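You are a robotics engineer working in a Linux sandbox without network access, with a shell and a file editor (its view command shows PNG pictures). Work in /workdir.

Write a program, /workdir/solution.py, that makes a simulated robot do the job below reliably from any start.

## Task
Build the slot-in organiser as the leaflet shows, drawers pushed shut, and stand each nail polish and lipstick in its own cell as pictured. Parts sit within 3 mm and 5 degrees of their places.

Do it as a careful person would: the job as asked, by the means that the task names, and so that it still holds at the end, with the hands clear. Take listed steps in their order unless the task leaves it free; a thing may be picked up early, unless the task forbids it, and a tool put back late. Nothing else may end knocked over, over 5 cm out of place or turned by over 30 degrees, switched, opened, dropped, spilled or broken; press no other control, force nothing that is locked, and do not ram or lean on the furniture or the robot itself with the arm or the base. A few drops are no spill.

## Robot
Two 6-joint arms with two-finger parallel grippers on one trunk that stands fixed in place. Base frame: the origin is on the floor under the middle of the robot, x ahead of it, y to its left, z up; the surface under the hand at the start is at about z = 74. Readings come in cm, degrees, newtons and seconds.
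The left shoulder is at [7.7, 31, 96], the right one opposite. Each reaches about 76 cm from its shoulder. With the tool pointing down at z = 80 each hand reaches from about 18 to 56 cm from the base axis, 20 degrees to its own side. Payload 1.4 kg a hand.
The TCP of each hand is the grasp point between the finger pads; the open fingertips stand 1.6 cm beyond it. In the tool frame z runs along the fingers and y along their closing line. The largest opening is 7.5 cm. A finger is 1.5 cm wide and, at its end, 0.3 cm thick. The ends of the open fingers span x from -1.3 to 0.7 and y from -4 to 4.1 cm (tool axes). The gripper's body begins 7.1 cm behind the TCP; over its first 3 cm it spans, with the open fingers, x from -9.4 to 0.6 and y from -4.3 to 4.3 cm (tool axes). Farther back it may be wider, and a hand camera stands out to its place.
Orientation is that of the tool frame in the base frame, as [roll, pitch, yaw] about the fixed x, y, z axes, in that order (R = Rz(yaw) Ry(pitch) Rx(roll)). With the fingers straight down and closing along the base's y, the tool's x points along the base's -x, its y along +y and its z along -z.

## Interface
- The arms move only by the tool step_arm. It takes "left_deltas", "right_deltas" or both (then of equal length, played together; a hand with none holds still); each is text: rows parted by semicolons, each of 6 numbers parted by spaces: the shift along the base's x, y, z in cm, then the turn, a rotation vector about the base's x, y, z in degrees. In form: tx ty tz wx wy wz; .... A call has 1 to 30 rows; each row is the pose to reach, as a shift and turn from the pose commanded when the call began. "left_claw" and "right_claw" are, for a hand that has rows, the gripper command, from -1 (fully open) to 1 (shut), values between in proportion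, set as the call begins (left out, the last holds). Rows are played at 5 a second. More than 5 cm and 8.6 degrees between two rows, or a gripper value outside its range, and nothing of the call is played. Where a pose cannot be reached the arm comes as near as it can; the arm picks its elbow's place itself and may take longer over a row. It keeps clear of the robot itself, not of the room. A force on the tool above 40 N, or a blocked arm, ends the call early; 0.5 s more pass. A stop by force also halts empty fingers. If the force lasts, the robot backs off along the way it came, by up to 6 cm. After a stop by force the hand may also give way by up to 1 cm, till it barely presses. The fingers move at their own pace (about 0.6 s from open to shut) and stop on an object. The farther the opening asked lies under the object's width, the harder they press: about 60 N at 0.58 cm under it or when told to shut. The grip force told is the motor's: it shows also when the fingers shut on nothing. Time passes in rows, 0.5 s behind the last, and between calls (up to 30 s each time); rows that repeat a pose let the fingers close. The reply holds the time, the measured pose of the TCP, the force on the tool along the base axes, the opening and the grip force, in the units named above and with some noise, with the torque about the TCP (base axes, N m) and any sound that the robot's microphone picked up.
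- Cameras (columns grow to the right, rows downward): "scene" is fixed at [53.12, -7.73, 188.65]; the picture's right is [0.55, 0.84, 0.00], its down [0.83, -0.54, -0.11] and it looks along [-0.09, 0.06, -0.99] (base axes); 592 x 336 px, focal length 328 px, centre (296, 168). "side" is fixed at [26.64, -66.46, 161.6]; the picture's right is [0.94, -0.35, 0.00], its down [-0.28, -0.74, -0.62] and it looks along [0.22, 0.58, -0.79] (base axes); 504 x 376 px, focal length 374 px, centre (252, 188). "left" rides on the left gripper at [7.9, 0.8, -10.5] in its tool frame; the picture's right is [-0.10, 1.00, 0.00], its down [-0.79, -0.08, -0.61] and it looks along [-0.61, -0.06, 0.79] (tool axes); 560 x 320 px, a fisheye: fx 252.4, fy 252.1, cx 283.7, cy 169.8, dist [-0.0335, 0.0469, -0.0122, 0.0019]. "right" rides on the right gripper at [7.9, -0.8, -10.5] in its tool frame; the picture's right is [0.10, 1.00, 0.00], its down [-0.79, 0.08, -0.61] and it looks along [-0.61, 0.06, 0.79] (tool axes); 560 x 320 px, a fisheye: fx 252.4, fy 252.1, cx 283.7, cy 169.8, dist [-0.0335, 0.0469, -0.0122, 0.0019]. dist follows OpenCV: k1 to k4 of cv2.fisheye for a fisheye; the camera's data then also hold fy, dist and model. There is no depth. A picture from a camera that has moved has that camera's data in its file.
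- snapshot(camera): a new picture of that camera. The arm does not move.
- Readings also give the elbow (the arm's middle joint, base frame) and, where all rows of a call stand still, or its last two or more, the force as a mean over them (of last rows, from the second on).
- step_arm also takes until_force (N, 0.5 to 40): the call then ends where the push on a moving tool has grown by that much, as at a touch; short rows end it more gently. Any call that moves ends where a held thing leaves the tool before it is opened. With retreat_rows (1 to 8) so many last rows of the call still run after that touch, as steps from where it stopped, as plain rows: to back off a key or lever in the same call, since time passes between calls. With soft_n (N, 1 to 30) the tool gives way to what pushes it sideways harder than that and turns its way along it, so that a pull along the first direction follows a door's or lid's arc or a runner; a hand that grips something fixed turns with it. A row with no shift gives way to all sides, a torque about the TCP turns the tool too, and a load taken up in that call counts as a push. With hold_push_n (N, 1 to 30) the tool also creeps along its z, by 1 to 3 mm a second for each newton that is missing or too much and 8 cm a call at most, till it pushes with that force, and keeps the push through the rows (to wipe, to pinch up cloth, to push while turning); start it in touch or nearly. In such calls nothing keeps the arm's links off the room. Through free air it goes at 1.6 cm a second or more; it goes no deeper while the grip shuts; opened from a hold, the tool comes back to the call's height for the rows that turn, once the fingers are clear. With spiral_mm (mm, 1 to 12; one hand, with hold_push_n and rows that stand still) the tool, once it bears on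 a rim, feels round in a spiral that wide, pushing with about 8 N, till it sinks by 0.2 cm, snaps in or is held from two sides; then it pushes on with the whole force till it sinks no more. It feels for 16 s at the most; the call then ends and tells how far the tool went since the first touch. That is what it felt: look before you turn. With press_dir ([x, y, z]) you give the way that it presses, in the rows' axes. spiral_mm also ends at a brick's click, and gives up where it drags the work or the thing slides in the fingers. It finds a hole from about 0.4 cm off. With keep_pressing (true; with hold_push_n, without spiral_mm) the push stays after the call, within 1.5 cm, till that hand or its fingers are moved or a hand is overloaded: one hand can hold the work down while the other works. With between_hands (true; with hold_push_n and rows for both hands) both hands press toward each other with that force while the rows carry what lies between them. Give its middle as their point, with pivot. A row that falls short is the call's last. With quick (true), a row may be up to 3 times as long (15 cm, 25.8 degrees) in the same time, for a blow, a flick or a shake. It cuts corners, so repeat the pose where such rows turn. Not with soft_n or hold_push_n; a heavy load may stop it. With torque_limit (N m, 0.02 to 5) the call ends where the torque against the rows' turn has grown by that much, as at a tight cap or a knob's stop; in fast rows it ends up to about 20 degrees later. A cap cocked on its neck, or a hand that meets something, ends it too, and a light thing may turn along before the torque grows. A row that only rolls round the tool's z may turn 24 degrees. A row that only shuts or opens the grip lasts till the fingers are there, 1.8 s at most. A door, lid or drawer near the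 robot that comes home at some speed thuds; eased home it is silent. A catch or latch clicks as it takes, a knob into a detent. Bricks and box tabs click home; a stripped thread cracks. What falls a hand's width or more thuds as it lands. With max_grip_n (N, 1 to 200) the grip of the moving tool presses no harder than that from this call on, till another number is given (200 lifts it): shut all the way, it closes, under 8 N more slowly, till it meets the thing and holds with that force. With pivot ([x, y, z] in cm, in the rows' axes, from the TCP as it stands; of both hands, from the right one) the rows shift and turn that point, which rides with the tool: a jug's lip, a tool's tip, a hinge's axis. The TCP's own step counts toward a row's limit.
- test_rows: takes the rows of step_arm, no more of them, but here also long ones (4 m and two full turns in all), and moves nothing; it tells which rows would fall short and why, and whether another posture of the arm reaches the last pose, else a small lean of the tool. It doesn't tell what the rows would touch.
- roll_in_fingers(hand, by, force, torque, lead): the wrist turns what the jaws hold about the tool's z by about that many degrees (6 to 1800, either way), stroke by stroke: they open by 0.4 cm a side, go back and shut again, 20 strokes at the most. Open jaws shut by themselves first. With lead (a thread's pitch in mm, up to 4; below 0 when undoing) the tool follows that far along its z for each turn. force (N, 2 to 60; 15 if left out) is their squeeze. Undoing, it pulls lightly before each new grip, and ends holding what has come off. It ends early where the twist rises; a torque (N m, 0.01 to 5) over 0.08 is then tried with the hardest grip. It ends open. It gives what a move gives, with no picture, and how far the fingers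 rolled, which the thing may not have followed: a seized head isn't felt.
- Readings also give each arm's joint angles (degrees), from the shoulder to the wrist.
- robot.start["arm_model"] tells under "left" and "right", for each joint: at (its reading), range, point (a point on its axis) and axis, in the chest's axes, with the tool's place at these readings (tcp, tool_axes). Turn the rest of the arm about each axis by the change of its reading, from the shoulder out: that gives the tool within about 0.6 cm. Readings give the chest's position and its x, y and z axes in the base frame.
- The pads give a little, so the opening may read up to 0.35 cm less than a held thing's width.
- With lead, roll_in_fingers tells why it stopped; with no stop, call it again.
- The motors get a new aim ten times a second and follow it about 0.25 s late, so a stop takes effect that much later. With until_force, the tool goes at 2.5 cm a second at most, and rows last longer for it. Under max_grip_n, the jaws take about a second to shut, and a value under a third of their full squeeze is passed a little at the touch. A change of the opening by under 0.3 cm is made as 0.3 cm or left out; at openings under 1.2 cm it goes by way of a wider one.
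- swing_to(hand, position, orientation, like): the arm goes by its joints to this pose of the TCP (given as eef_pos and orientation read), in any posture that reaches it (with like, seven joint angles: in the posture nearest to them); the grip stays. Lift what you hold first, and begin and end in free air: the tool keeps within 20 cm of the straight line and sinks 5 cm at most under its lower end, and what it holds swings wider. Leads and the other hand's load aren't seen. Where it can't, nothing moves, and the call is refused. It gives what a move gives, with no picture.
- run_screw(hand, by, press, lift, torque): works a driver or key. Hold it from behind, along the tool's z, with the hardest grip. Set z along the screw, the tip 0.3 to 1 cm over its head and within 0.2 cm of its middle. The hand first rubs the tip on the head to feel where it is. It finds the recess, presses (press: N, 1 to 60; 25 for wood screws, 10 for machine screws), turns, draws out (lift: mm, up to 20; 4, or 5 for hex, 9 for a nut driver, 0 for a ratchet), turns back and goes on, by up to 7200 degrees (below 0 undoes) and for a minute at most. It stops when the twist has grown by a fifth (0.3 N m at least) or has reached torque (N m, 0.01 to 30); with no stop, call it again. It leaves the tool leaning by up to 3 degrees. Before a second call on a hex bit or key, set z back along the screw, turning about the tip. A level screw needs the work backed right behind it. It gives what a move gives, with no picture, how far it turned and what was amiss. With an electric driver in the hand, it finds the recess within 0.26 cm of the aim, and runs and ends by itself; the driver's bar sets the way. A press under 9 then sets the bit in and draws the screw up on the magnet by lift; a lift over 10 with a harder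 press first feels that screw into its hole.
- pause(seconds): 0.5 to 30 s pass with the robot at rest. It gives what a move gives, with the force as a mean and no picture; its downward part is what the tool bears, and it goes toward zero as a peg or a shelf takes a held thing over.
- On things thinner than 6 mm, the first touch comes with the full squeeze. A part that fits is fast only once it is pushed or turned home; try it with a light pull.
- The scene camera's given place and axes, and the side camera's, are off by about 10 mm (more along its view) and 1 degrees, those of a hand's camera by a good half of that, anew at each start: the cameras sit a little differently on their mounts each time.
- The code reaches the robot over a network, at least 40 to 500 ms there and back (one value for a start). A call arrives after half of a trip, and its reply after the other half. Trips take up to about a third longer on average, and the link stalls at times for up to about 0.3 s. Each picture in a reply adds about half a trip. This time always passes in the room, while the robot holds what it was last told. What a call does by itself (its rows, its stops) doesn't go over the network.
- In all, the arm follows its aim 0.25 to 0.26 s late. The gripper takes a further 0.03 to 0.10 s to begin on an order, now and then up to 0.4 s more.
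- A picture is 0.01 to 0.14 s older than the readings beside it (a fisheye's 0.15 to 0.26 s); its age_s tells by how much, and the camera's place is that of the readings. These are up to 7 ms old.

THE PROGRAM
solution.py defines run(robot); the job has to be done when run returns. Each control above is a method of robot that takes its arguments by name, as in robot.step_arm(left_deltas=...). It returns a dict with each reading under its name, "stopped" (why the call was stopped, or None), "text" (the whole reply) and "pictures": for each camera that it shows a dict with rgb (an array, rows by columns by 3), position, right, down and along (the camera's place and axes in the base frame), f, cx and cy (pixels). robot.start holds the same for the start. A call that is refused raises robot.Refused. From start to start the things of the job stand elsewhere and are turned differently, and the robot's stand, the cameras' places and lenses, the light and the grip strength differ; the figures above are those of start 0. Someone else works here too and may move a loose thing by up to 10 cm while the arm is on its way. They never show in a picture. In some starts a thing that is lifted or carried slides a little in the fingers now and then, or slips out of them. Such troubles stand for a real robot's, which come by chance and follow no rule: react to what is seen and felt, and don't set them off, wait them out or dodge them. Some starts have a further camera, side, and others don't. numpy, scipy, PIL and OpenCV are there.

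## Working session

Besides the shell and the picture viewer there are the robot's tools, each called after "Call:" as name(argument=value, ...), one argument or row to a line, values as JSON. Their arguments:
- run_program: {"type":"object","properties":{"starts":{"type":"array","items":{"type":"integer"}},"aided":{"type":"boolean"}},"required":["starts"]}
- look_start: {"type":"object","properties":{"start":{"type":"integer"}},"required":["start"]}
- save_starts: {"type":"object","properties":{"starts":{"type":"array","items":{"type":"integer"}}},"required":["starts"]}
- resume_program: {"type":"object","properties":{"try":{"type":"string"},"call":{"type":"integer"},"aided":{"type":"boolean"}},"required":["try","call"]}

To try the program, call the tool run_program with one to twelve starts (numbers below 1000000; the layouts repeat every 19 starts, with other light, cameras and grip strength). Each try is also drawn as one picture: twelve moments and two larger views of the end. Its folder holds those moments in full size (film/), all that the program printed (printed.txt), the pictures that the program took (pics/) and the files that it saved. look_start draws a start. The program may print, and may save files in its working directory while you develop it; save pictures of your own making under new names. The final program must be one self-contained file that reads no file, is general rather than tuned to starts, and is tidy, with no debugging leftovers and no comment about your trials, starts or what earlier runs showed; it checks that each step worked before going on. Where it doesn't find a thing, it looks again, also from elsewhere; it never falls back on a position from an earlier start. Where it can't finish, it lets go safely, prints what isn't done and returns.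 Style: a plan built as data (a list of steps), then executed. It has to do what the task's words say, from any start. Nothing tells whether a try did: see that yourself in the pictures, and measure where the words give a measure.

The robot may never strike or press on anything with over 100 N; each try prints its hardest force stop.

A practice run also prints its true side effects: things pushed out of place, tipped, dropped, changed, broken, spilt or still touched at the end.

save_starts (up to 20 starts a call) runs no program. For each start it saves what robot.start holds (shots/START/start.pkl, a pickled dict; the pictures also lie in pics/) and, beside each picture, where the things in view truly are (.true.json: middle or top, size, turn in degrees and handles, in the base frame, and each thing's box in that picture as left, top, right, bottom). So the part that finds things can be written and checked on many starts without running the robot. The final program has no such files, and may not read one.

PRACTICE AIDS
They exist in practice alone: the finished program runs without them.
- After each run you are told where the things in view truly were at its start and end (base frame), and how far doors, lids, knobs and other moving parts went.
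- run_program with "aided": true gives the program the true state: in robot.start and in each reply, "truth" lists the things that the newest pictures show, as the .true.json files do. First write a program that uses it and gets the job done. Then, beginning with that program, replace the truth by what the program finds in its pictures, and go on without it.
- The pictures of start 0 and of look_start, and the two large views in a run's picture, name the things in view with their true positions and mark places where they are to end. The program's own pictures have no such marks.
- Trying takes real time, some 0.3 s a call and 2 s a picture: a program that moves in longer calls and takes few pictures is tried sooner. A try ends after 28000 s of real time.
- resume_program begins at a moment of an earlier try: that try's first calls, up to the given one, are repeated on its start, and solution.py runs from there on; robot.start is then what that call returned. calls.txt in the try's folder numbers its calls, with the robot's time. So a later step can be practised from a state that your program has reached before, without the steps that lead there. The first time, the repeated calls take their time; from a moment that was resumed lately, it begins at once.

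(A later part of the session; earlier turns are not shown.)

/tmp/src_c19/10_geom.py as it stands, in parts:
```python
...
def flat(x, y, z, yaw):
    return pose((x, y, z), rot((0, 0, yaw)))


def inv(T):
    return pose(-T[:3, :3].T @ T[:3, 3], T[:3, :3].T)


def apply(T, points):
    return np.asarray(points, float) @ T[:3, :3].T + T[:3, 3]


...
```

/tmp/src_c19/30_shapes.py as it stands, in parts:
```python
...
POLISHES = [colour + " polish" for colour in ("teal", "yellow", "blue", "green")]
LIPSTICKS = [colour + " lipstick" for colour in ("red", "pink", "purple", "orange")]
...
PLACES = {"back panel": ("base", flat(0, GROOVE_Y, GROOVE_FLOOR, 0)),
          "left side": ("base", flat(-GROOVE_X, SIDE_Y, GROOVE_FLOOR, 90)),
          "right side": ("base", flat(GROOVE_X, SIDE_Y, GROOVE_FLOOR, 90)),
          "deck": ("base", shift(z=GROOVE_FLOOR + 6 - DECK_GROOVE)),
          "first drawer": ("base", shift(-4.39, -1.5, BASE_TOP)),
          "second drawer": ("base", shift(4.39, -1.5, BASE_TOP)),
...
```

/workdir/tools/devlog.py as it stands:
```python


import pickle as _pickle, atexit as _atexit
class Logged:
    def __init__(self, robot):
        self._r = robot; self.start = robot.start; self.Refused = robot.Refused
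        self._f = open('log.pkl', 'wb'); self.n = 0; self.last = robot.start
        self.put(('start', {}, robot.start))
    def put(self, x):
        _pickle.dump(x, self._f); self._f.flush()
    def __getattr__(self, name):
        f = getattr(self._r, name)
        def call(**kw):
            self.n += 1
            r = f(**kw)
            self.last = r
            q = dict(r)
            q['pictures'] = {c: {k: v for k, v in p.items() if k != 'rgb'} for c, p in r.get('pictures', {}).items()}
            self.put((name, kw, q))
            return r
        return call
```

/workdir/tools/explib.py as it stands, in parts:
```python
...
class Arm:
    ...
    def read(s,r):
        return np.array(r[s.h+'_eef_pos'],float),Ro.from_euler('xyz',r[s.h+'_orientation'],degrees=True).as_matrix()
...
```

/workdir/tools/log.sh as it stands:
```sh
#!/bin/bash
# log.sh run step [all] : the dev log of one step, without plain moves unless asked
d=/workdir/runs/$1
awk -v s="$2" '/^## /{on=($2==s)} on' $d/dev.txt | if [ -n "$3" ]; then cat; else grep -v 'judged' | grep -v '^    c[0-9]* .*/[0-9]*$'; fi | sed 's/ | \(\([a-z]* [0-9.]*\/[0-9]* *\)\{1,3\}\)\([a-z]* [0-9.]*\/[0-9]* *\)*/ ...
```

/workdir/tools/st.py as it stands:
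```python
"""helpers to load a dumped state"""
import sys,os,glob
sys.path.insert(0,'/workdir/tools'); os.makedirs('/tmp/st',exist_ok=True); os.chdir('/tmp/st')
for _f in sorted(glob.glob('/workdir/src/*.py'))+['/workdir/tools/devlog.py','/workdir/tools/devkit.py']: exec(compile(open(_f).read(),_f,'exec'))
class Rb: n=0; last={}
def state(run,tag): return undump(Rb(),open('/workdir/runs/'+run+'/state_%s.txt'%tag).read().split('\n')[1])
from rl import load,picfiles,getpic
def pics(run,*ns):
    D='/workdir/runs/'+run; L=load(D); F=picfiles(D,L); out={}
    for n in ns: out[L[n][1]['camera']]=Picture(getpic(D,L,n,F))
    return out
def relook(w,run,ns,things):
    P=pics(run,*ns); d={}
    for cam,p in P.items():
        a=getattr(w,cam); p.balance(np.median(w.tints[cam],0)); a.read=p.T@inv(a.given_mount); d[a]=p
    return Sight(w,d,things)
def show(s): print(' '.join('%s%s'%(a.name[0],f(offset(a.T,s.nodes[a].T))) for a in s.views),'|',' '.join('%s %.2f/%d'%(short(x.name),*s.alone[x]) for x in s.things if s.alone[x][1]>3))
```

```bash
cd /workdir && bash tools/log.sh 049_start104 3 all | cut -c1-210 | head -75
```

```text
## 3 draw_near rack 0
  SEIZE left ways 0 cost 1.2 [0.0 0.0 5.2] tool tilt 5
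    c59 t140 l n29 at[42.6 36.2 88.0] off[0.16 -0.05 -0.06 -0.0 -0.3 -0.2] F[3 1 0] w2.35/0
  L60 0.2s l[-0.13 -0.18 0.30 0.0 0.5 0.5] | pinlip 0.98/53 rac 0.80/32 middiv 0.99/52 
    c61 t141 l n2 at[42.6 36.4 88.1] off[0.14 0.05 -0.04 0.2 -0.2 0.0] F[0 -1 1] w3.94/0
    c62 t144 l n9 at[42.3 36.7 84.3] off[0.14 0.12 -0.10 -0.2 -0.1 0.2] F[-0 -0 0] w3.94/0
  L63 0.2s l[-0.07 -0.07 0.02 0.4 -0.0 -0.1] | pinlip 0.97/69 rac 0.79/28 middiv 0.99/64 
    c64 t146 l n9 at[42.0 36.7 81.6] off[-0.02 -0.06 0.08 -0.2 -0.0 0.2] F[-0 1 0] w3.94/0
    c65 t148 l n4 at[42.0 36.7 81.6] off[-0.01 -0.05 0.08 -0.1 -0.1 0.2] F[-0 0 1] w2.12/52
    c66 t150 l n8 at[41.9 36.6 83.3] off[-0.19 -0.03 -0.09 0.1 0.3 0.2] F[1 -0 -0] w2.12/52
    c67 t155 l n18 at[42.1 55.7 83.1] off[-0.24 0.16 0.14 0.1 -0.2 0.1] F[-0 -1 -0] w2.09/52
  L68 0.1s l[0.41 -0.11 -0.11 0.2 0.3 0.2] | pinlip 0.98/54 rac 0.69/18  grip[0.09 0.02 -0.70 -0.0 -0.3 0.0]
    c69 t156 l n4 at[42.1 55.9 82.1] off[-0.20 -0.04 0.10 -0.1 -0.1 -0.1] F[-1 -1 -1] w2.09/52
    c70 t158 l n5 at[42.2 56.0 81.7] off[-0.14 0.00 0.12 -0.0 -0.0 -0.2] F[1 1 3] w2.09/52
    c71 t159 l n3 at[42.2 55.9 81.8] off[0.04 -0.03 0.06 0.1 -0.1 -0.0] F[3 2 0] w2.09/52
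    c72 t160 l n2 at[42.0 55.8 81.7] off[-0.18 -0.12 -0.01 -0.1 0.0 0.0] F[-1 -0 -0] w3.39/0
    c73 t162 l n10 at[41.8 55.4 85.4] off[-0.13 -0.15 -0.29 -0.2 0.3 -0.1] F[0 -0 0] w3.39/0
  L74 0.1s l[-0.11 -0.03 0.25 -0.0 0.4 -0.2] | pinlip 0.98/59 rac 0.62/18
  SEIZE left ways 0 cost 1.0 [0.0 0.0 5.2] tool tilt 0
    c75 t171 l n30 at[34.1 20.8 87.9] off[-0.14 -0.04 -0.01 0.1 0.1 -0.0] F[-0 0 0] w3.39/0
  L76 0.2s l[0.01 -0.04 -0.12 -0.3 -0.2 -0.1] | purlip 0.88/42 rac 0.68/35 bas 0.86/135 
    c77 t173 l n2 at[34.0 20.8 87.8] off[-0.23 -0.06 -0.18 0.1 0.2 -0.1] F[0 0 1] w4.00/0
    c78 t175 l n10 at[34.2 20.8 83.8] off[-0.03 -0.15 -0.02 0.0 0.0 -0.1] F[0 -0 1] w4.00/0
  L79 0.2s l[-0.04 0.00 -0.08 0.2 0.1 0.2] | purlip 0.85/62 rac 0.65/40 bas 0.82/107 
    c80 t178 l n10 at[34.3 21.1 80.8] off[0.07 0.07 0.09 -0.2 0.1 -0.1] F[-0 0 0] w4.00/0
    c81 t180 l n4 at[34.2 21.1 80.7] off[0.00 0.07 -0.01 -0.1 0.3 -0.1] F[-2 1 0] w2.09/52
    c82 t182 l n8 at[34.2 21.1 82.5] off[-0.01 0.06 0.02 -0.0 0.0 -0.0] F[-0 -1 -1] w2.09/52
    c83 t185 l n30 at[35.0 26.7 94.1] off[0.00 0.00 0.00 0.0 0.0 0.0] F[1 -0 -1] w0.00/40 heard: thud stopped in row 12 (left hand): the held thing left the tool; the commanded pose is now the measure
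FAILED stopped in row 12 (left hand): the held thing left the tool; the commanded pose is now the measured one
== f3_0 call 83 cpu 35
## 3 draw_near rack 1
    c84 t186 l n2 at[34.9 26.7 94.1] off[-0.04 -0.08 0.03 0.0 0.1 -0.3] F[1 1 -1] w1.19/0 heard: thud, thud
    c85 t188 l n8 at[34.9 26.6 96.1] off[-0.05 -0.03 -0.03 0.1 0.3 -0.2] F[-1 0 -1] w1.19/0
  L87 0.3s l[0.08 -0.02 -0.13 0.0 -0.6 -0.2] | purlip 0.00/27 redlip 1.00/27 rac 0.96/40 
    c88 t192 l n11 at[26.7 28.3 101.2] off[-0.15 0.04 0.02 -0.2 0.1 0.0] F[1 -1 1] w1.19/0
    c89 t194 l n2 at[26.7 28.3 101.2] off[-0.12 0.05 0.07 0.1 0.0 -0.1] F[-1 0 1] w7.39/0
  L90 0.2s l[-0.14 -0.20 -0.06 -0.1 0.2 0.1] | redlip 1.00/25 rac 0.90/40 middiv 0.85/8 
     judged -0.28 c [34.6 27.2 77.7] tilt 0
    c91 t198 l n17 at[27.2 21.6 93.8] off[0.11 -0.02 -0.02 0.0 -0.1 -0.1] F[0 -0 -0] w7.39/0
  L92 0.3s l[0.06 -0.07 -0.11 0.1 -0.2 -0.1] | redlip 0.97/28 rac 0.92/40 middiv 0.75/8 
     judged -0.22 c [34.6 27.2 77.7] tilt 0
  EXAMINED False purlip c[34.6 27.2 77.7] yaw -49 tilt 0
    c93 t202 l n13 at[20.9 42.5 103.0] off[-0.09 0.00 -0.05 0.0 0.0 -0.2] F[1 1 -0] w7.39/0
  find purple lipstick None
    c95 t206 l n14 at[26.8 19.7 94.8] off[0.07 -0.20 0.02 -0.1 0.1 0.2] F[0 1 0] w7.39/0
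  L96 0.2s l[0.02 0.03 -0.03 -0.1 0.4 -0.0] | rac 0.95/46 bas 0.92/130 redlip 1.00/30 
  find purple lipstick None
    c97 t209 l n11 at[28.8 33.9 94.7] off[-0.10 -0.02 -0.03 0.3 0.4 0.1] F[0 -2 -0] w7.39/0
  L98 0.2s l[-0.03 -0.15 -0.19 0.3 -0.1 0.2] | rac 0.76/44 oralip 0.99/25 redlip 1.00/36 
  find purple lipstick None
    c99 t213 l n13 at[45.6 19.6 94.2] off[-0.05 0.04 0.09 0.2 0.2 -0.1] F[-2 1 -1] w7.39/0
  L100 0.3s l[-0.00 0.18 0.11 -0.0 0.2 0.1] | rac 0.89/37 rigsid 1.00/42 londiv 0.91/38 
  find purple lipstick None
    c101 t217 l n11 at[46.4 36.0 94.3] off[0.11 -0.05 0.17 0.1 -0.1 -0.0] F[1 0 0] w7.39/0
  L102 0.3s l[-0.02 0.01 0.12 0.5 0.2 0.3] | rac 0.60/34 londiv 0.99/46 lefsid 1.00/57 
  find purple lipstick None
    c103 t222 l n18 at[28.1 6.0 94.2] off[0.07 0.04 -0.16 -0.0 0.1 0.1] F[1 -1 1] w7.39/0
  L104 0.3s l[0.18 0.26 0.20 -0.2 -0.2 0.1] | bas 0.94/232 rac 1.00/28 tra 0.96/13 
  find purple lipstick None
    c105 t227 l n23 at[29.1 53.6 94.8] off[-0.14 -0.13 -0.10 -0.2 0.2 -0.1] F[0 -0 0] w7.39/0
  L106 0.2s l[-0.02 -0.37 0.02 -0.0 0.6 -0.4] | pinlip 0.93/30 rac 0.79/20 oralip 1.00/35 
  find purple lipstick None
    c107 t233 l n23 at[48.4 7.8 93.6] off[0.04 -0.20 -0.02 0.1 -0.2 -0.0] F[-1 -0 0] w7.39/0
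  L108 0.2s l[-0.36 0.06 -0.13 -0.1 0.3 0.3] | bas 1.00/230 rac 0.83/18 tra 0.94/13 
  find purple lipstick None
    c109 t238 l n21 at[47.9 52.6 94.1] off[-0.11 -0.03 0.04 -0.0 0.1 -0.2] F[1 1 -0] w7.39/0
  L110 0.1s l[0.03 0.01 0.07 -0.3 0.4 0.0] | pinlip 0.98/37 rac 0.45/11
  find purple lipstick None
    c111 t245 l n29 at[31.5 -9.9 94.1] off[0.06 -0.00 0.40 -0.2 -0.2 0.2] F[0 0 0] w7.39/0
  L112 0.3s l[-0.44 0.20 0.00 -0.5 0.6 0.1] | tra 0.94/30 teapol 0.93/32 grepol 0.93/28 
  find purple lipstick None
    c113 t250 r n17 at[46.1 -23.5 94.8] off[-0.19 -0.04 0.08 0.0 -0.2 0.0] F[-1 0 0] w2.44/0
    c114 t251 r n2 at[46.2 -23.4 94.7] off[-0.08 -0.03 0.05 0.0 -0.4 0.1] F[1 -1 1] w7.42/0
  L115 0.3s r[-0.01 -0.00 -0.08 0.3 0.0 -0.0] | tra 0.81/41 dec 0.94/176 yelpol 0.93/42 
  find purple lipstick None
```

```bash
cd /workdir && ls runs/049_start104 | grep -v '^L0\|^state' | head -20; cat tools/final.py; grep -n "CELL\|PLACES" src/30_shapes.py
```

```text
calls.txt
dev.txt
errs.txt
film
film.png
log.pkl
pics
printed.txt
solution.py
"""final.py run... : true offsets of the parts from their places, from the last truths of an aided run"""
import sys
runs=sys.argv[1:]
exec(open('/workdir/tools/st.py').read())
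for run in runs:
    L=load('/workdir/runs/'+run); tag=sorted(int(os.path.basename(p)[6:-4]) for p in glob.glob('/workdir/runs/%s/state_[0-9]*.txt'%run))[-1]
    w=state(run,str(tag)); last={}
    for x in L:
        if len(x)>2 and isinstance(x[2],dict):
            for t in truth_list(x[2]):
                if 'centre' in t: last[t['name']]=t
    d=last['top deck']; D=flat(*d['centre'][:2],0,d['yaw'])
    if abs(wrap(d['yaw']-yaw_of(w['deck'].T)))>90: D=D@turn(z=180)
    out=[]
    for n in POLISHES+LIPSTICKS:
        t=last.get(n.replace(' polish',' nail polish'))
        if not t: out.append('%s (%+.0f,%+.0f)'%(n[:3],*10*(w[n].at[:3,3]-PLACES[n][1][:3,3])[:2])); continue
        e=(apply(inv(D),t['centre'])-PLACES[n][1][:3,3])[:2]
        m=(w[n].at[:3,3]-PLACES[n][1][:3,3])[:2] if w[n].on else [9,9]
        out.append('%s %+.0f,%+.0f(%+.0f,%+.0f)'%(n[:3],*10*e,*10*np.array(m)))
    print(run,tag,' '.join(out))
153:DECK_FLOOR, DECK_TOP, CELL_X, NOTCH = 1.0, 3.4, 4.4, 0.46
164:             + [slab(NOTCH, 8.4, DECK_FLOOR, DECK_TOP, i * CELL_X) for i in (-1, 0, 1)], 0.5)
169:LONG = Solid("white", [slab(17.7, 0.4, 0, 3)], [slab(NOTCH, 0.4, 1.5, 3, i * CELL_X) for i in (-1, 0, 1)])
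201:DECK_GROOVE, CELL_Y, CELLS = 0.6, 2.05, (-6.55, -2.2, 2.2, 6.55)
202:PLACES = {"back panel": ("base", flat(0, GROOVE_Y, GROOVE_FLOOR, 0)),
209:          "left divider": ("deck", flat(-CELL_X, 0, DECK_FLOOR, 90)),
210:          "right divider": ("deck", flat(CELL_X, 0, DECK_FLOOR, 90)),
212:          **{name: ("deck", shift(x, CELL_Y, DECK_FLOOR)) for name, x in zip(POLISHES, CELLS)},
213:          **{name: ("deck", shift(x, -CELL_Y, DECK_FLOOR)) for name, x in zip(LIPSTICKS, CELLS)}}
```

```bash
cd /workdir && cat src/80_strokes.py | sed -n '/^def variants/,$p' | head -80; sed -n '/def play/,/def picture/p' src/60_world.py
```

```text
def variants(shape):
    """The lists of strokes for a part, with either end and either face leading."""
    ends = (1, -1) if isinstance(shape, Solid) else (1,)
    faces = (1,) if shape in (DECK, LONG, DRAWER) else ends
    return [STROKES[shape](end, face) for end in ends for face in faces]


def courses(shape):
    return [[stroke.at for stroke in strokes] for strokes in variants(shape)]


def stations(shape):
    """A rough course: where a part is, untilted, at the first and at the last of its strokes."""
    strokes = STROKES[shape](0, 0)
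    return [[pose(strokes[0].at[:3, 3]), strokes[-1].at]]


def place_on_base(name):
    parent, at = PLACES[name]
    return at if parent == "base" else place_on_base(parent) @ at
    def play(self, arm, readings, push=(0, 0, 0), spot=(0, 0, 0), rest=0, claw=None, nudges=()):
        """Takes a hand through readings, one for each row, while its push changes to the one given; nudges add
        to the push row by row."""
        shares = np.r_[np.minimum(1, np.arange(1, len(readings) + 1) / min(len(readings), 5)), np.ones(rest)][:, None]
        pushes, spots = arm.push + shares * (push - arm.push), arm.spot + shares * (spot - arm.spot)
        pushes[:len(nudges)] += np.reshape(nudges, (-1, 3))
        rows = [arm.sent]
        for T in map(arm.command, list(readings) + [readings[-1]] * rest, pushes, spots):
            count = 1 + int(max(np.array(apart(rows[-1], T)) / LONGEST_ROW))
            rows += [blend(rows[-1], T, (k + 1) / count) for k in range(count)]
        arm.push, arm.spot, arm.aim = np.array(push, float), np.array(spot, float), readings[-1]
        for first in range(1, len(rows), 30):
            self._send(arm, rows[first:first + 30], claw)

    def _send(self, arm, rows, claw):
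        deltas = [np.r_[T[:3, 3] - arm.sent[:3, 3], rotvec(T[:3, :3] @ arm.sent[:3, :3].T)] for T in rows]
        arguments = {arm.name + "_deltas": ";".join(" ".join(f"{v:.4f}" for v in row) for row in deltas)}
        if claw is not None:
            arguments[arm.name + "_claw"] = claw
        self._order(arm, rows[-1], self.robot.step_arm, arguments)

    def _order(self, arm, last, control, arguments):
        try:
            reply = control(**arguments)
        except self.robot.Refused as refusal:
            arm.aim = arm.read.copy()
            raise Blocked(str(refusal)) from refusal
        for each in self.arms:
            each.take(reply)
        arm.sent = last
        if reply["stopped"] or "as far as the arm can" in reply["text"]:
            arm.aim, arm.push, arm.trim, arm.adrift = arm.read.copy(), np.zeros(3), np.zeros(3), True
            arm.sent = arm.read.copy() if reply["stopped"] else arm.command(arm.read, arm.push, arm.spot)
            raise Blocked(reply["stopped"] or f"the {arm.name} arm could not go on")

    def move(self, arm, poses, pace=1.0, turning=4.0, rest=2, **pushing):
        """Moves a hand through true poses, on straight lines."""
        self.play(arm, paced(arm.aim, [arm.reading(T) for T in poses], pace, turning), rest=rest, **pushing)

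    def glide(self, arm, poses, pace=1.0, turning=4.0, learning=0.5):
        """Moves a hand through free air, and learns by how much it misses its aim."""
        self.move(arm, poses, pace, turning, rest=3)
        miss = arm.aim[:3, 3] - arm.read[:3, 3]
        if np.linalg.norm(miss) > 1.4:
            self.back_off(arm)
            raise Failed(f"something is in the way of the {arm.name} hand")
        arm.trim = np.clip(arm.trim + learning * miss, -0.7, 0.7)

    def back_off(self, arm):
        """Raises a hand into free air and there names its pose outright, as the shifts may have drifted from it."""
        self.move(arm, [arm.within_reach(shift(z=2) @ arm.T)], 0.6)
        angles = Rotation.from_matrix(arm.sent[:3, :3]).as_euler("xyz", degrees=True)
        arm.adrift = False
        self._order(arm, arm.sent, self.robot.swing_to, {"hand": arm.name, "position": arm.sent[:3, 3].tolist(),
                                                         "orientation": angles.tolist(), "like": arm.angles})

    def relax(self, arm, kept=0.0):
        """Lets a hand stay where it has got to, with only a share of its push."""
        self.play(arm, [blend(arm.aim, arm.read, share) for share in (0.5, 1)], kept * arm.push, arm.spot, rest=1)

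    def grip(self, arm, opening):
        """Sets the fingers to an opening; at 0 they shut on what is between them."""
        if not opening or abs(opening - arm.opening) > 0.3:
            claw = float(np.clip(1 - 2 * opening / 7.55, -1, 1))
            self.play(arm, [arm.aim], arm.push, arm.spot, rest=1 if opening > arm.opening else 3, claw=claw)

    def picture(self, camera, balance=False):
```

```bash
cd /workdir && cat > /tmp/fo.py <<'E'
exec(open('/workdir/tools/st.py').read())
TR={101:((41.9,-0.1),(45.7,-0.2),((42.2,8.8),(41.9,-9.0)),[(44.1,6.4),(44.1,2.1),(44.0,-2.3),(43.9,-6.7),(40.0,6.4)]),
102:((47.1,-12.6),0,((53.8,-6.7),(40.6,-18.6)),[(53.6,-9.6),(50.3,-12.5),(47.0,-15.5),(43.9,-18.4),(50.7,-6.7)]),
103:((38.1,-6.3),0,((41.0,2.1),(35.3,-14.7)),[(42.3,-0.7),(40.8,-4.8),(39.6,-8.9),(37.9,-13.2),(38.5,0.5)]),
104:((40.8,3.0),0,((41.0,11.9),(40.8,-5.9)),[(43.1,9.6),(42.9,5.5),(42.9,1.0),(42.9,-3.5),(38.8,9.6)]),
106:((34.5,-13.93),0,((41.3,-8.1),(28.0,-19.9)),[(41.0,-11.2),(37.7,-13.9),(34.4,-16.9),(31.1,-19.8),(38.1,-8.0)]),
107:((41.8,1.0),0,((42.4,9.8),(41.4,-8.0)),[(44.4,7.4),(44.1,3.0),(43.9,-1.3),(43.4,-5.6),(40.2,7.5)]),
108:((46.62,-10.2),0,((53.1,-4.0),(40.3,-16.4)),[(52.9,-7.1),(49.9,-10.0),(46.8,-13.0),(43.6,-16.1),(49.9,-4.2)]),
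109:((40.95,-5.6),0,((43.3,2.9),(38.8,-14.3)),[(44.8,0.1),(43.6,-3.8),(42.4,-8.2),(41.3,-12.4),(40.5,1.1)]),
111:((40.6,-6.1),0,((43.3,2.4),(38.1,-14.7)),[(44.5,-0.4),(43.2,-4.3),(41.9,-8.7),(40.8,-13.0),(40.6,0.7)]),
112:((40.43,3.1),0,((40.7,11.9),(40.4,-5.9)),[(42.6,9.8),(42.7,5.2),(42.4,1.1),(42.5,-3.5),(38.6,9.6)])}
for s,(c,_,sides,bs) in TR.items():
    run='049_start%d'%s; tag=sorted(int(os.path.basename(p)[6:-4]) for p in glob.glob('/workdir/runs/%s/state_[0-9]*.txt'%run))[-1]
    w=state(run,str(tag)); d=np.subtract(sides[1],sides[0]); D=flat(*c,0,math.degrees(math.atan2(d[1],d[0])))
    out=[]
    for n,b in zip(POLISHES+LIPSTICKS,bs+[None]*3):
        if w[n].on is None: continue
        m=(w[n].at[:3,3]-PLACES[n][1][:3,3])[:2]
        e='' if b is None else '%+.0f,%+.0f'%tuple(10*(apply(inv(D),(*b,0))-PLACES[n][1][:3,3])[:2])
        out.append('%s%d %s(%+.0f,%+.0f)'%(n[:3],w[n].attempts,e,*10*m))
    print(s,' '.join(out))
E
python3 /tmp/fo.py; bash tools/log.sh 049_start102 19 all | cut -c1-200 | grep -v "^     truth" | head -130
```

```text
101 tea2 +0,+0(+0,+0) yel1 -0,+1(-0,+0) blu1 -0,+1(-0,-0) gre1 +0,+1(-0,-0) red1 +1,+0(+0,-1) pin1 (+1,-0) pur4 (-1,-1) ora1 (-1,-1)
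102 tea1 -3,+1(-2,+0) yel3 -2,+0(-2,-0) blu1 -2,+0(-2,-0) gre1 -3,+1(-2,+0) red1 -1,+1(-0,+1) pin1 (+1,+1) pur1 (+2,-1) ora1 (+1,-0)
103 tea1 -1,+1(-0,+1) yel1 -1,+0(-0,+1) blu1 -2,+2(-2,+1) gre1 +0,-0(+1,-0) red3 -0,+2(+0,+2) pin1 (+1,-0) pur1 (-1,+0) ora1 (-1,-0)
104 tea2 -1,+2(-1,+1) yel1 -3,+0(-3,+0) blu1 -2,+1(-2,+0) gre1 -1,+1(+0,+0) red2 -0,-0(+0,-2) pin1 (-0,-1) ora1 (-2,-1)
106 tea1 -1,+2(-1,+2) yel1 -2,+1(-2,+1) blu1 -2,+1(-1,-0) gre1 -1,+1(-1,-0) red1 -1,+0(-1,-1) pin1 (+0,-1) pur1 (+1,+1) ora1 (+1,+1)
107 tea1 +0,+2(+0,+1) yel1 +1,+1(+1,+1) blu1 -0,+2(-1,+1) gre1 -1,-1(-1,-1) red1 +1,+1(+1,-0) pin1 (-1,+1) pur1 (+2,-0) ora1 (-0,-1)
108 tea1 -1,+1(-0,+1) yel1 -3,+1(-2,+1) blu1 -4,+1(-2,+0) gre1 -3,+1(-1,-0) red1 +0,+0(+0,-0) pin2 (+0,+0) pur1 (+0,+1) ora1 (-0,-0)
109 tea1 +1,+2(+0,+2) yel1 -2,+1(-2,+1) blu1 -1,+0(-1,-1) gre1 -1,+0(-1,-0) red2 +2,-1(+1,-2) pin1 (+3,-0) pur1 (-1,+1) ora1 (-1,-1)
111 tea1 -0,+0(-0,-0) yel1 -3,-1(-2,-1) blu1 -1,-0(-1,-1) gre1 -0,+1(+0,+1) red1 +0,+1(+0,-1) pin1 (-0,+1) pur1 (-1,-1) ora1 (-0,-1)
112 tea1 -2,+0(-2,-0) yel1 +1,+2(+0,+1) blu1 -2,-0(-2,-1) gre1 +0,+1(-0,+1) red1 +1,+1(-0,+1) pin2 (+1,-1) pur3 (+1,-2) ora1 (-0,-1)
## 19 fit_in yellow polish 0
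  SEIZE right ways 0 cost 2.5 [0.0 0.0 5.8] tool tilt 20
    c506 t1184 r n26 at[40.2 -64.2 88.0] off[0.14 -0.06 -0.01 0.1 0.1 0.2] F[-0 1 0] w7.41/0
  L507 0.1s r[0.20 0.21 0.07 -0.2 0.1 -0.1] | yelpol 1.00/63 tra 1.00/41 grepol 0.93/14
    c508 t1187 r n4 at[40.3 -64.2 88.0] off[0.24 -0.09 -0.01 0.1 -0.2 0.0] F[0 -0 1] w3.59/0
    c509 t1189 r n9 at[40.6 -65.1 84.4] off[0.05 -0.04 0.05 0.0 -0.1 -0.0] F[-0 0 1] w3.59/0
  L510 0.1s r[-0.01 0.04 0.02 -0.1 0.0 0.1] | yelpol 0.99/83 tra 1.00/44
    c511 t1193 r n10 at[41.2 -65.8 81.4] off[-0.04 0.01 -0.04 0.4 0.1 -0.2] F[-1 1 0] w3.59/0
    c512 t1195 r n4 at[41.4 -65.9 81.4] off[0.08 -0.08 -0.04 0.1 -0.2 -0.2] F[0 -1 -0] w1.43/54
    c513 t1197 r n8 at[41.2 -65.8 82.8] off[-0.12 0.04 -0.40 0.6 0.3 -0.2] F[0 0 -1] w1.43/54
    c514 t1203 r n26 at[49.9 -13.1 97.7] off[0.04 -0.04 0.07 0.0 0.1 0.0] F[-0 -0 -0] w1.43/54
    c515 t1209 l n23 at[39.4 -1.0 104.3] off[-0.05 -0.05 -0.09 -0.1 0.0 -0.1] F[-1 -1 -0] w7.41/0
  L517 0.3s r[0.00 -0.16 -0.03 0.0 -0.2 0.2] l[0.00 -0.06 0.00 0.2 -0.2 -0.2] | yelpol 0.94/102 dec 0.92/285 londiv 0.89/48 grip[-0.25 0.04 -0.01 0.2 1.2 0.0]
    c518 t1214 r n15 at[49.8 -12.8 92.4] off[0.04 -0.01 0.12 -0.0 0.1 0.2] F[0 -0 -0] w1.43/54
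  L520 0.3s r[0.01 -0.01 0.04 0.0 0.1 -0.1] l[0.01 -0.00 0.00 0.0 -0.0 0.0] | yelpol 0.94/98 dec 0.91/344 londiv 0.86/64 grip[-0.00 -0.07 -0.01 -0.5 0.2 0.0]
    c521 t1218 r n8 at[49.6 -12.9 89.1] off[-0.10 -0.07 0.00 -0.2 0.3 0.0] F[-1 0 -0] w1.43/54
   stroke spot [0.16 -0.02 0.60] want [0.00 0.00 0.60] rot [-0.0 -0.3 0.0] want [0.0 0.0 0.0]
    c522 t1221 r n7 at[49.7 -12.9 88.4] off[-0.08 -0.05 -0.02 -0.2 0.3 0.0] F[0 0 2] w1.43/54
   stroke spot [0.13 -0.02 -0.07] want [0.00 0.00 -0.05] rot [-0.0 -0.3 0.0] want [0.0 0.0 0.0]
    c523 t1222 r n4 at[49.7 -12.9 88.4] off[-0.09 -0.09 -0.10 -0.2 0.2 0.0] F[-1 -1 2] w1.43/54
   stroke spot [0.16 0.01 -0.10] want [0.00 0.00 0.00] rot [-0.0 -0.3 0.0] want [0.0 0.0 0.0]
    c524 t1224 r n3 at[49.7 -12.9 88.4] off[0.01 -0.01 0.03 -0.0 -0.0 -0.1] F[-1 -1 -0] w1.43/54
  L526 0.3s r[-0.08 0.10 -0.01 0.0 0.0 -0.1] l[-0.02 -0.03 0.04 0.0 -0.0 0.1] | yelpol 0.92/67 dec 0.93/389 londiv 0.89/76 grip[-0.12 0.00 -0.00 -0.1 0.5 -0.0]
    c527 t1228 r n8 at[49.8 -12.8 88.7] off[-0.17 0.07 -0.24 -0.0 0.5 0.1] F[-2 -1 -0] w1.43/54
   stroke spot [0.13 -0.20 0.36] want [0.00 0.00 0.60] rot [-0.3 -0.4 0.0] want [0.0 0.0 0.0]
    c528 t1230 r n7 at[49.7 -12.7 88.4] off[-0.19 0.19 0.11 0.0 0.3 0.2] F[1 -1 1] w1.43/54
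   stroke spot [0.04 -0.31 0.06] want [0.00 0.00 -0.05] rot [-0.2 -0.2 0.2] want [0.0 0.0 0.0]
    c529 t1232 r n4 at[49.7 -12.7 88.4] off[-0.20 0.18 0.05 0.0 0.3 -0.1] F[-2 -1 1] w1.43/55
   stroke spot [0.06 -0.30 0.05] want [0.00 0.00 0.00] rot [-0.2 -0.2 -0.1] want [0.0 0.0 0.0]
    c530 t1233 r n3 at[49.7 -12.7 88.4] off[-0.01 0.03 0.02 0.1 -0.0 0.0] F[-1 -1 -0] w1.43/54
  L532 0.3s r[0.04 -0.12 -0.02 0.1 0.0 0.1] l[0.04 0.01 -0.02 -0.0 0.0 -0.1] | yelpol 0.93/69 dec 0.93/377 middiv 0.84/95 grip[0.00 -0.02 0.01 -0.1 0.6 0.0]
    c533 t1237 r n8 at[49.7 -12.9 88.7] off[-0.19 0.03 -0.31 -0.2 0.5 -0.0] F[1 0 -1] w1.43/54
   stroke spot [0.19 -0.17 0.28] want [0.00 0.00 0.60] rot [-0.2 -0.5 -0.1] want [0.0 0.0 0.0]
    c534 t1239 r n7 at[49.9 -12.9 88.4] off[-0.05 0.05 0.04 -0.0 0.1 -0.1] F[1 1 2] w1.43/54
   stroke spot [0.02 -0.08 -0.01] want [0.00 0.00 -0.05] rot [-0.1 -0.1 -0.1] want [0.0 0.0 0.0]
    c535 t1241 r n4 at[49.8 -12.9 88.4] off[-0.10 0.07 -0.03 0.1 -0.0 0.1] F[-1 -1 2] w1.43/55
   stroke spot [0.02 -0.13 -0.03] want [0.00 0.00 0.00] rot [-0.1 0.1 0.1] want [0.0 0.0 0.0]
    c536 t1243 r n3 at[49.8 -12.9 88.4] off[0.00 -0.01 0.05 0.1 -0.3 0.3] F[0 0 1] w1.43/54
  L538 0.3s r[-0.01 0.11 0.03 -0.1 -0.0 -0.0] l[-0.03 -0.02 0.02 0.0 -0.0 0.0] | yelpol 0.94/68 dec 0.94/371 middiv 0.95/82 grip[-0.03 0.01 0.01 0.0 0.5 0.0]
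   misfit 0.66 [0.12 0.09 -0.01 0.1 0.2 0.5]
    c539 t1245 r n2 at[49.8 -12.9 88.5] off[-0.06 0.00 0.06 0.1 -0.2 0.3] F[0 -0 0] w2.63/0
    c540 t1248 r n10 at[48.8 -13.7 91.9] off[-0.08 0.05 -0.33 -0.3 0.4 -0.2] F[0 0 -1] w2.63/0
  L542 0.3s r[-0.03 0.04 -0.00 0.0 -0.0 -0.0] l[-0.01 -0.02 0.01 0.0 -0.0 0.0] | yelpol 0.90/96 dec 0.94/357 londiv 0.91/76 
   misfit 1.47 [0.29 0.17 -0.02 -0.0 0.0 0.5]
    c543 t1255 l n22 at[21.0 42.8 102.9] off[0.09 0.21 -0.14 0.1 0.1 0.0] F[0 -0 1] w7.41/0
    c544 t1258 r n11 at[44.1 -14.1 100.9] off[0.07 -0.01 -0.09 -0.1 0.1 -0.1] F[1 0 0] w2.63/0
    c545 t1260 r n2 at[44.0 -14.2 101.2] off[-0.01 -0.08 0.19 -0.1 0.0 0.1] F[-1 -1 -1] w7.41/0
  L546 0.2s r[-0.04 -0.09 -0.13 -0.5 0.2 -0.1] | yelpol 0.91/34 dec 0.94/256 middiv 0.87/34 
   misfit 1.42 [0.27 0.18 -0.02 -0.0 -0.0 0.5]
    c547 t1264 r n9 at[40.6 -15.6 97.8] off[-0.06 0.04 -0.03 0.1 0.1 0.1] F[1 0 -0] w7.41/0
  L548 0.2s r[0.08 -0.01 -0.03 0.3 0.1 -0.1] | yelpol 0.94/38 dec 0.90/216 middiv 0.92/24 
   misfit 1.42 [0.28 0.17 -0.02 -0.0 0.0 0.5]
FAILED the yellow polish does not sit in its place
== f19_0 call 548 cpu 76
## 19 fit_in yellow polish 1
  L549 0.2s r[-0.00 0.01 -0.00 0.0 -0.0 -0.0] | yelpol 0.96/38 londiv 0.96/46 rigdiv 0.98/41 
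  SEIZE right ways 0 cost 2.7 [0.0 0.0 5.8] tool tilt 20
    c550 t1268 r n11 at[48.5 -14.0 95.0] off[-0.09 -0.08 -0.16 0.2 0.2 -0.1] F[-2 -0 0] w7.41/0
  L551 0.2s r[-0.07 0.02 0.06 0.0 -0.3 -0.2] | yelpol 0.95/54 dec 0.88/150 londiv 0.90/56 
    c552 t1271 r n4 at[48.5 -13.9 95.0] off[-0.07 0.01 -0.17 0.2 0.1 -0.0] F[-0 1 1] w3.61/0
    c553 t1274 r n9 at[49.1 -13.4 91.3] off[-0.05 0.06 -0.07 0.3 0.0 0.1] F[0 -1 -0] w3.61/0
  L554 0.2s r[0.05 -0.12 -0.00 0.1 -0.0 0.1] | yelpol 0.89/70 dec 0.91/190 lefdiv 0.92/36 
    c555 t1277 r n10 at[49.7 -12.6 88.3] off[-0.12 -0.07 -0.13 0.0 -0.1 -0.0] F[0 -0 0] w3.61/0
    c556 t1279 r n4 at[49.6 -12.6 88.1] off[-0.16 -0.11 -0.30 -0.2 0.3 0.0] F[-2 -1 0] w1.43/54
    c557 t1282 r n12 at[49.5 -12.8 91.8] off[-0.20 -0.16 -0.26 -0.1 0.5 -0.2] F[-0 -0 -1] w1.43/54
    c558 t1284 r n4 at[49.4 -13.0 93.2] off[-0.19 -0.08 -0.31 -0.2 0.7 -0.1] F[-0 0 -1] w1.43/54
    c559 t1290 l n23 at[44.3 2.5 102.2] off[0.04 0.25 0.04 -0.0 0.2 0.3] F[-1 -0 -1] w7.41/0
  L561 0.3s r[0.03 0.08 0.02 0.0 0.0 -0.1] l[-0.05 0.11 -0.06 -0.3 0.4 -0.0] | yelpol 0.88/96 dec 0.94/338 middiv 0.85/81 grip[-0.02 0.01 0.23 -0.1 0.3 -0.0]
    c562 t1293 r n6 at[49.7 -13.1 91.9] off[-0.04 0.06 -0.02 -0.1 0.1 0.1] F[-0 1 0] w1.43/54
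  L564 0.3s r[-0.01 -0.00 0.02 0.1 0.1 0.0] l[-0.02 -0.01 -0.00 0.0 0.1 -0.0] | yelpol 0.94/95 dec 0.92/380 middiv 0.82/85 grip[-0.00 -0.07 -0.00 -0.6 0.1 0.0]
    c565 t1297 r n8 at[49.6 -13.2 88.5] off[-0.05 0.03 -0.24 -0.0 0.4 -0.2] F[-1 -0 -0] w1.43/54
   stroke spot [0.06 -0.08 0.35] want [0.00 0.00 0.60] rot [-0.3 -0.4 -0.2] want [0.0 0.0 0.0]
    c566 t1299 r n7 at[49.8 -13.2 88.1] off[0.06 -0.07 0.03 -0.1 0.3 -0.3] F[-0 -0 2] w1.43/54
   stroke spot [0.03 0.08 -0.03] want [0.00 0.00 -0.05] rot [-0.2 -0.3 -0.3] want [0.0 0.0 0.0]
    c567 t1301 r n4 at[49.7 -13.3 88.1] off[0.04 -0.09 -0.03 0.1 0.3 -0.2] F[-1 0 1] w1.43/54
   stroke spot [0.05 0.07 -0.04] want [0.00 0.00 0.00] rot [-0.3 -0.2 -0.2] want [0.0 0.0 0.0]
    c568 t1302 r n3 at[49.6 -13.3 88.1] off[-0.09 -0.03 0.03 0.1 0.5 -0.1] F[-3 -0 -0] w1.43/54
  L570 0.3s r[-0.03 -0.01 -0.00 0.0 -0.0 -0.0] l[0.00 -0.02 0.00 -0.0 0.0 0.0] | yelpol 0.92/64 dec 0.93/405 middiv 0.82/96 grip[-0.08 -0.00 0.00 -0.0 0.6 0.0]
    c571 t1306 r n8 at[49.7 -13.2 88.4] off[-0.05 -0.07 -0.28 -0.1 0.6 -0.1] F[1 0 -1] w1.43/54
   stroke spot [0.16 -0.01 0.32] want [0.00 0.00 0.60] rot [-0.3 -0.6 -0.1] want [0.0 0.0 0.0]
    c572 t1309 r n7 at[49.7 -13.2 88.1] off[-0.05 -0.14 0.06 0.1 0.2 -0.1] F[1 1 3] w1.43/54
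   stroke spot [0.14 0.05 0.01] want [0.00 0.00 -0.05] rot [-0.2 -0.1 -0.1] want [0.0 0.0 0.0]
    c573 t1310 r n4 at[49.7 -13.2 88.1] off[-0.05 -0.14 0.00 0.0 0.3 -0.1] F[1 1 2] w1.43/54
   stroke spot [0.15 0.05 0.00] want [0.00 0.00 0.00] rot [-0.2 -0.2 -0.1] want [0.0 0.0 0.0]
    c574 t1312 r n3 at[49.6 -13.4 88.1] off[-0.15 -0.13 0.00 -0.2 0.5 -0.0] F[-2 -2 -1] w1.43/54
  L576 0.3s r[0.02 0.00 0.01 0.0 0.0 0.0] l[-0.00 -0.01 -0.02 -0.0 0.0 -0.0] | yelpol 0.90/63 dec 0.93/407 londiv 0.89/80 grip[-0.06 0.00 -0.00 -0.0 0.6 0.0]
    c577 t1316 r n8 at[49.8 -13.1 88.4] off[-0.14 -0.18 -0.31 0.0 0.7 -0.0] F[1 1 -0] w1.43/54
   stroke spot [0.29 -0.02 0.29] want [0.00 0.00 0.60] rot [-0.5 -0.5 -0.0] want [0.0 0.0 0.0]
    c578 t1318 r n7 at[49.9 -13.0 88.1] off[-0.04 -0.05 0.08 0.2 0.2 -0.0] F[2 0 3] w1.43/54
   stroke spot [0.07 -0.02 0.03] want [0.00 0.00 -0.05] rot [-0.3 -0.0 -0.0] want [0.0 0.0 0.0]
    c579 t1320 r n4 at[49.9 -13.0 88.1] off[-0.05 -0.05 0.00 0.1 0.3 -0.0] F[-2 -1 1] w1.43/54
   stroke spot [0.10 -0.03 -0.00] want [0.00 0.00 0.00] rot [-0.3 -0.2 -0.0] want [0.0 0.0 0.0]
    c580 t1321 r n3 at[49.9 -13.0 88.2] off[0.06 0.02 0.06 -0.1 0.3 0.1] F[2 0 2] w1.43/54
  L582 0.3s r[0.02 -0.08 -0.03 0.1 -0.0 0.1] l[0.03 -0.00 -0.01 -0.0 0.1 -0.1] | yelpol 0.93/65 dec 0.93/404 londiv 0.88/84 grip[0.01 0.02 0.01 0.1 0.4 0.0]
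    c583 t1325 r n8 at[49.8 -13.1 88.5] off[0.10 -0.07 -0.19 0.1 0.3 -0.2] F[1 0 -1] w1.43/54
   stroke spot [-0.00 0.09 0.41] want [0.00 0.00 0.60] rot [-0.3 -0.2 -0.2] want [0.0 0.0 0.0]
    c584 t1328 r n7 at[49.8 -13.0 88.1] off[0.10 0.01 0.03 0.2 0.1 -0.0] F[-1 -0 2] w1.43/54
   stroke spot [-0.08 0.04 -0.02] want [0.00 0.00 -0.05] rot [-0.2 0.0 -0.0] want [0.0 0.0 0.0]
    c585 t1329 r n4 at[49.8 -13.0 88.1] off[0.08 -0.04 -0.05 0.2 -0.1 -0.1] F[1 -0 3] w1.43/54
   stroke spot [-0.05 0.08 -0.05] want [0.00 0.00 0.00] rot [-0.1 0.1 -0.1] want [0.0 0.0 0.0]
    c586 t1331 r n3 at[49.9 -13.1 88.1] off[0.07 -0.12 0.07 0.1 -0.0 -0.2] F[2 -0 2] w1.43/54
  L588 0.3s r[-0.02 0.05 -0.01 0.0 -0.1 -0.0] l[-0.02 -0.01 0.01 0.0 -0.0 -0.0] | yelpol 0.92/65 dec 0.93/416 middiv 0.92/82 grip[-0.01 0.01 0.01 0.1 0.3 0.0]
    c589 t1335 r n8 at[49.6 -13.1 88.3] off[0.02 -0.07 -0.41 -0.0 0.3 -0.1] F[0 0 -1] w1.43/54
   stroke spot [0.06 0.04 0.19] want [0.00 0.00 0.60] rot [-0.2 -0.3 -0.1] want [0.0 0.0 0.0]
    c590 t1337 r n7 at[49.6 -13.0 88.1] off[0.11 0.01 0.06 0.1 -0.1 -0.0] F[2 1 3] w1.43/54
   stroke spot [-0.10 0.07 0.01] want [0.00 0.00 -0.05] rot [-0.0 0.1 -0.0] want [0.0 0.0 0.0]
    c591 t1339 r n4 at[49.7 -13.1 88.1] off[0.12 -0.04 -0.01 0.0 -0.0 -0.0] F[0 -1 1] w1.43/54
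   stroke spot [-0.07 0.11 -0.01] want [0.00 0.00 0.00] rot [-0.0 0.0 -0.0] want [0.0 0.0 0.0]
    c592 t1340 r n3 at[49.7 -13.1 88.1] off[0.08 -0.02 0.02 0.1 0.1 -0.1] F[-1 -1 0] w1.43/54
  L594 0.3s r[0.03 -0.03 0.00 0.0 -0.0 0.0] l[0.01 0.01 -0.01 -0.0 0.0 -0.0] | yelpol 0.95/64 dec 0.93/407 middiv 0.92/82 grip[-0.02 -0.01 0.01 0.0 0.3 0.0]
   misfit 0.69 [0.14 -0.08 -0.02 0.1 0.2 -0.2]
    c595 t1343 r n2 at[49.8 -13.2 88.0] off[0.13 -0.16 -0.08 0.0 0.1 -0.3] F[2 1 0] w2.63/0
    c596 t1346 r n9 at[49.0 -14.1 91.5] off[0.08 -0.01 -0.28 -0.1 0.1 0.0] F[1 1 -0] w2.63/0
  L598 0.3s r[-0.05 0.08 0.05 -0.0 0.0 -0.1] l[-0.03 -0.03 0.01 0.0 -0.0 0.1] | yelpol 0.92/96 dec 0.91/385 middiv 0.95/72 
   misfit 1.49 [0.34 0.00 -0.02 0.0 0.0 -0.2]
    c599 t1352 l n22 at[21.0 42.5 103.2] off[0.07 -0.06 0.18 -0.1 -0.1 -0.0] F[1 1 -0] w7.41/0
    c600 t1356 r n11 at[44.3 -14.3 101.0] off[0.14 -0.09 0.08 0.1 0.2 0.2] F[2 0 0] w2.63/0
    c601 t1357 r n2 at[44.2 -14.3 101.3] off[0.03 -0.10 0.32 -0.1 -0.0 0.3] F[0 0 0] w7.41/0
  L602 0.2s r[-0.03 -0.05 -0.11 -0.4 0.2 -0.1] | yelpol 0.94/34 dec 0.92/254 middiv 0.99/28 
   misfit 1.38 [0.32 0.03 -0.03 0.0 0.0 -0.2]
    c603 t1361 r n9 at[40.9 -15.8 97.9] off[0.08 0.02 0.08 0.1 -0.0 0.1] F[0 -0 0] w7.41/0
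  L604 0.2s r[0.10 -0.01 0.01 0.3 0.1 -0.0] | yelpol 0.93/42 dec 0.91/217 middiv 1.00/22 
   misfit 1.45 [0.33 0.01 -0.02 0.0 0.0 -0.2]
FAILED the yellow polish does not sit in its place
== f19_1 call 604 cpu 81
## 19 fit_in yellow polish 2
  L605 0.2s r[0.00 -0.00 -0.01 0.0 0.0 0.0] | yelpol 0.94/42 londiv 0.94/46 rigdiv 0.99/40 
  SEIZE right ways 0 cost 2.7 [0.0 0.0 5.8] tool tilt 20
    c606 t1366 r n11 at[48.7 -14.0 95.1] off[-0.04 -0.01 -0.09 0.2 0.1 -0.1] F[-2 -0 -0] w7.41/0
  L607 0.2s r[-0.07 0.04 0.04 -0.0 -0.3 -0.2] | yelpol 0.91/54 dec 0.90/149 lefdiv 0.88/32 
```

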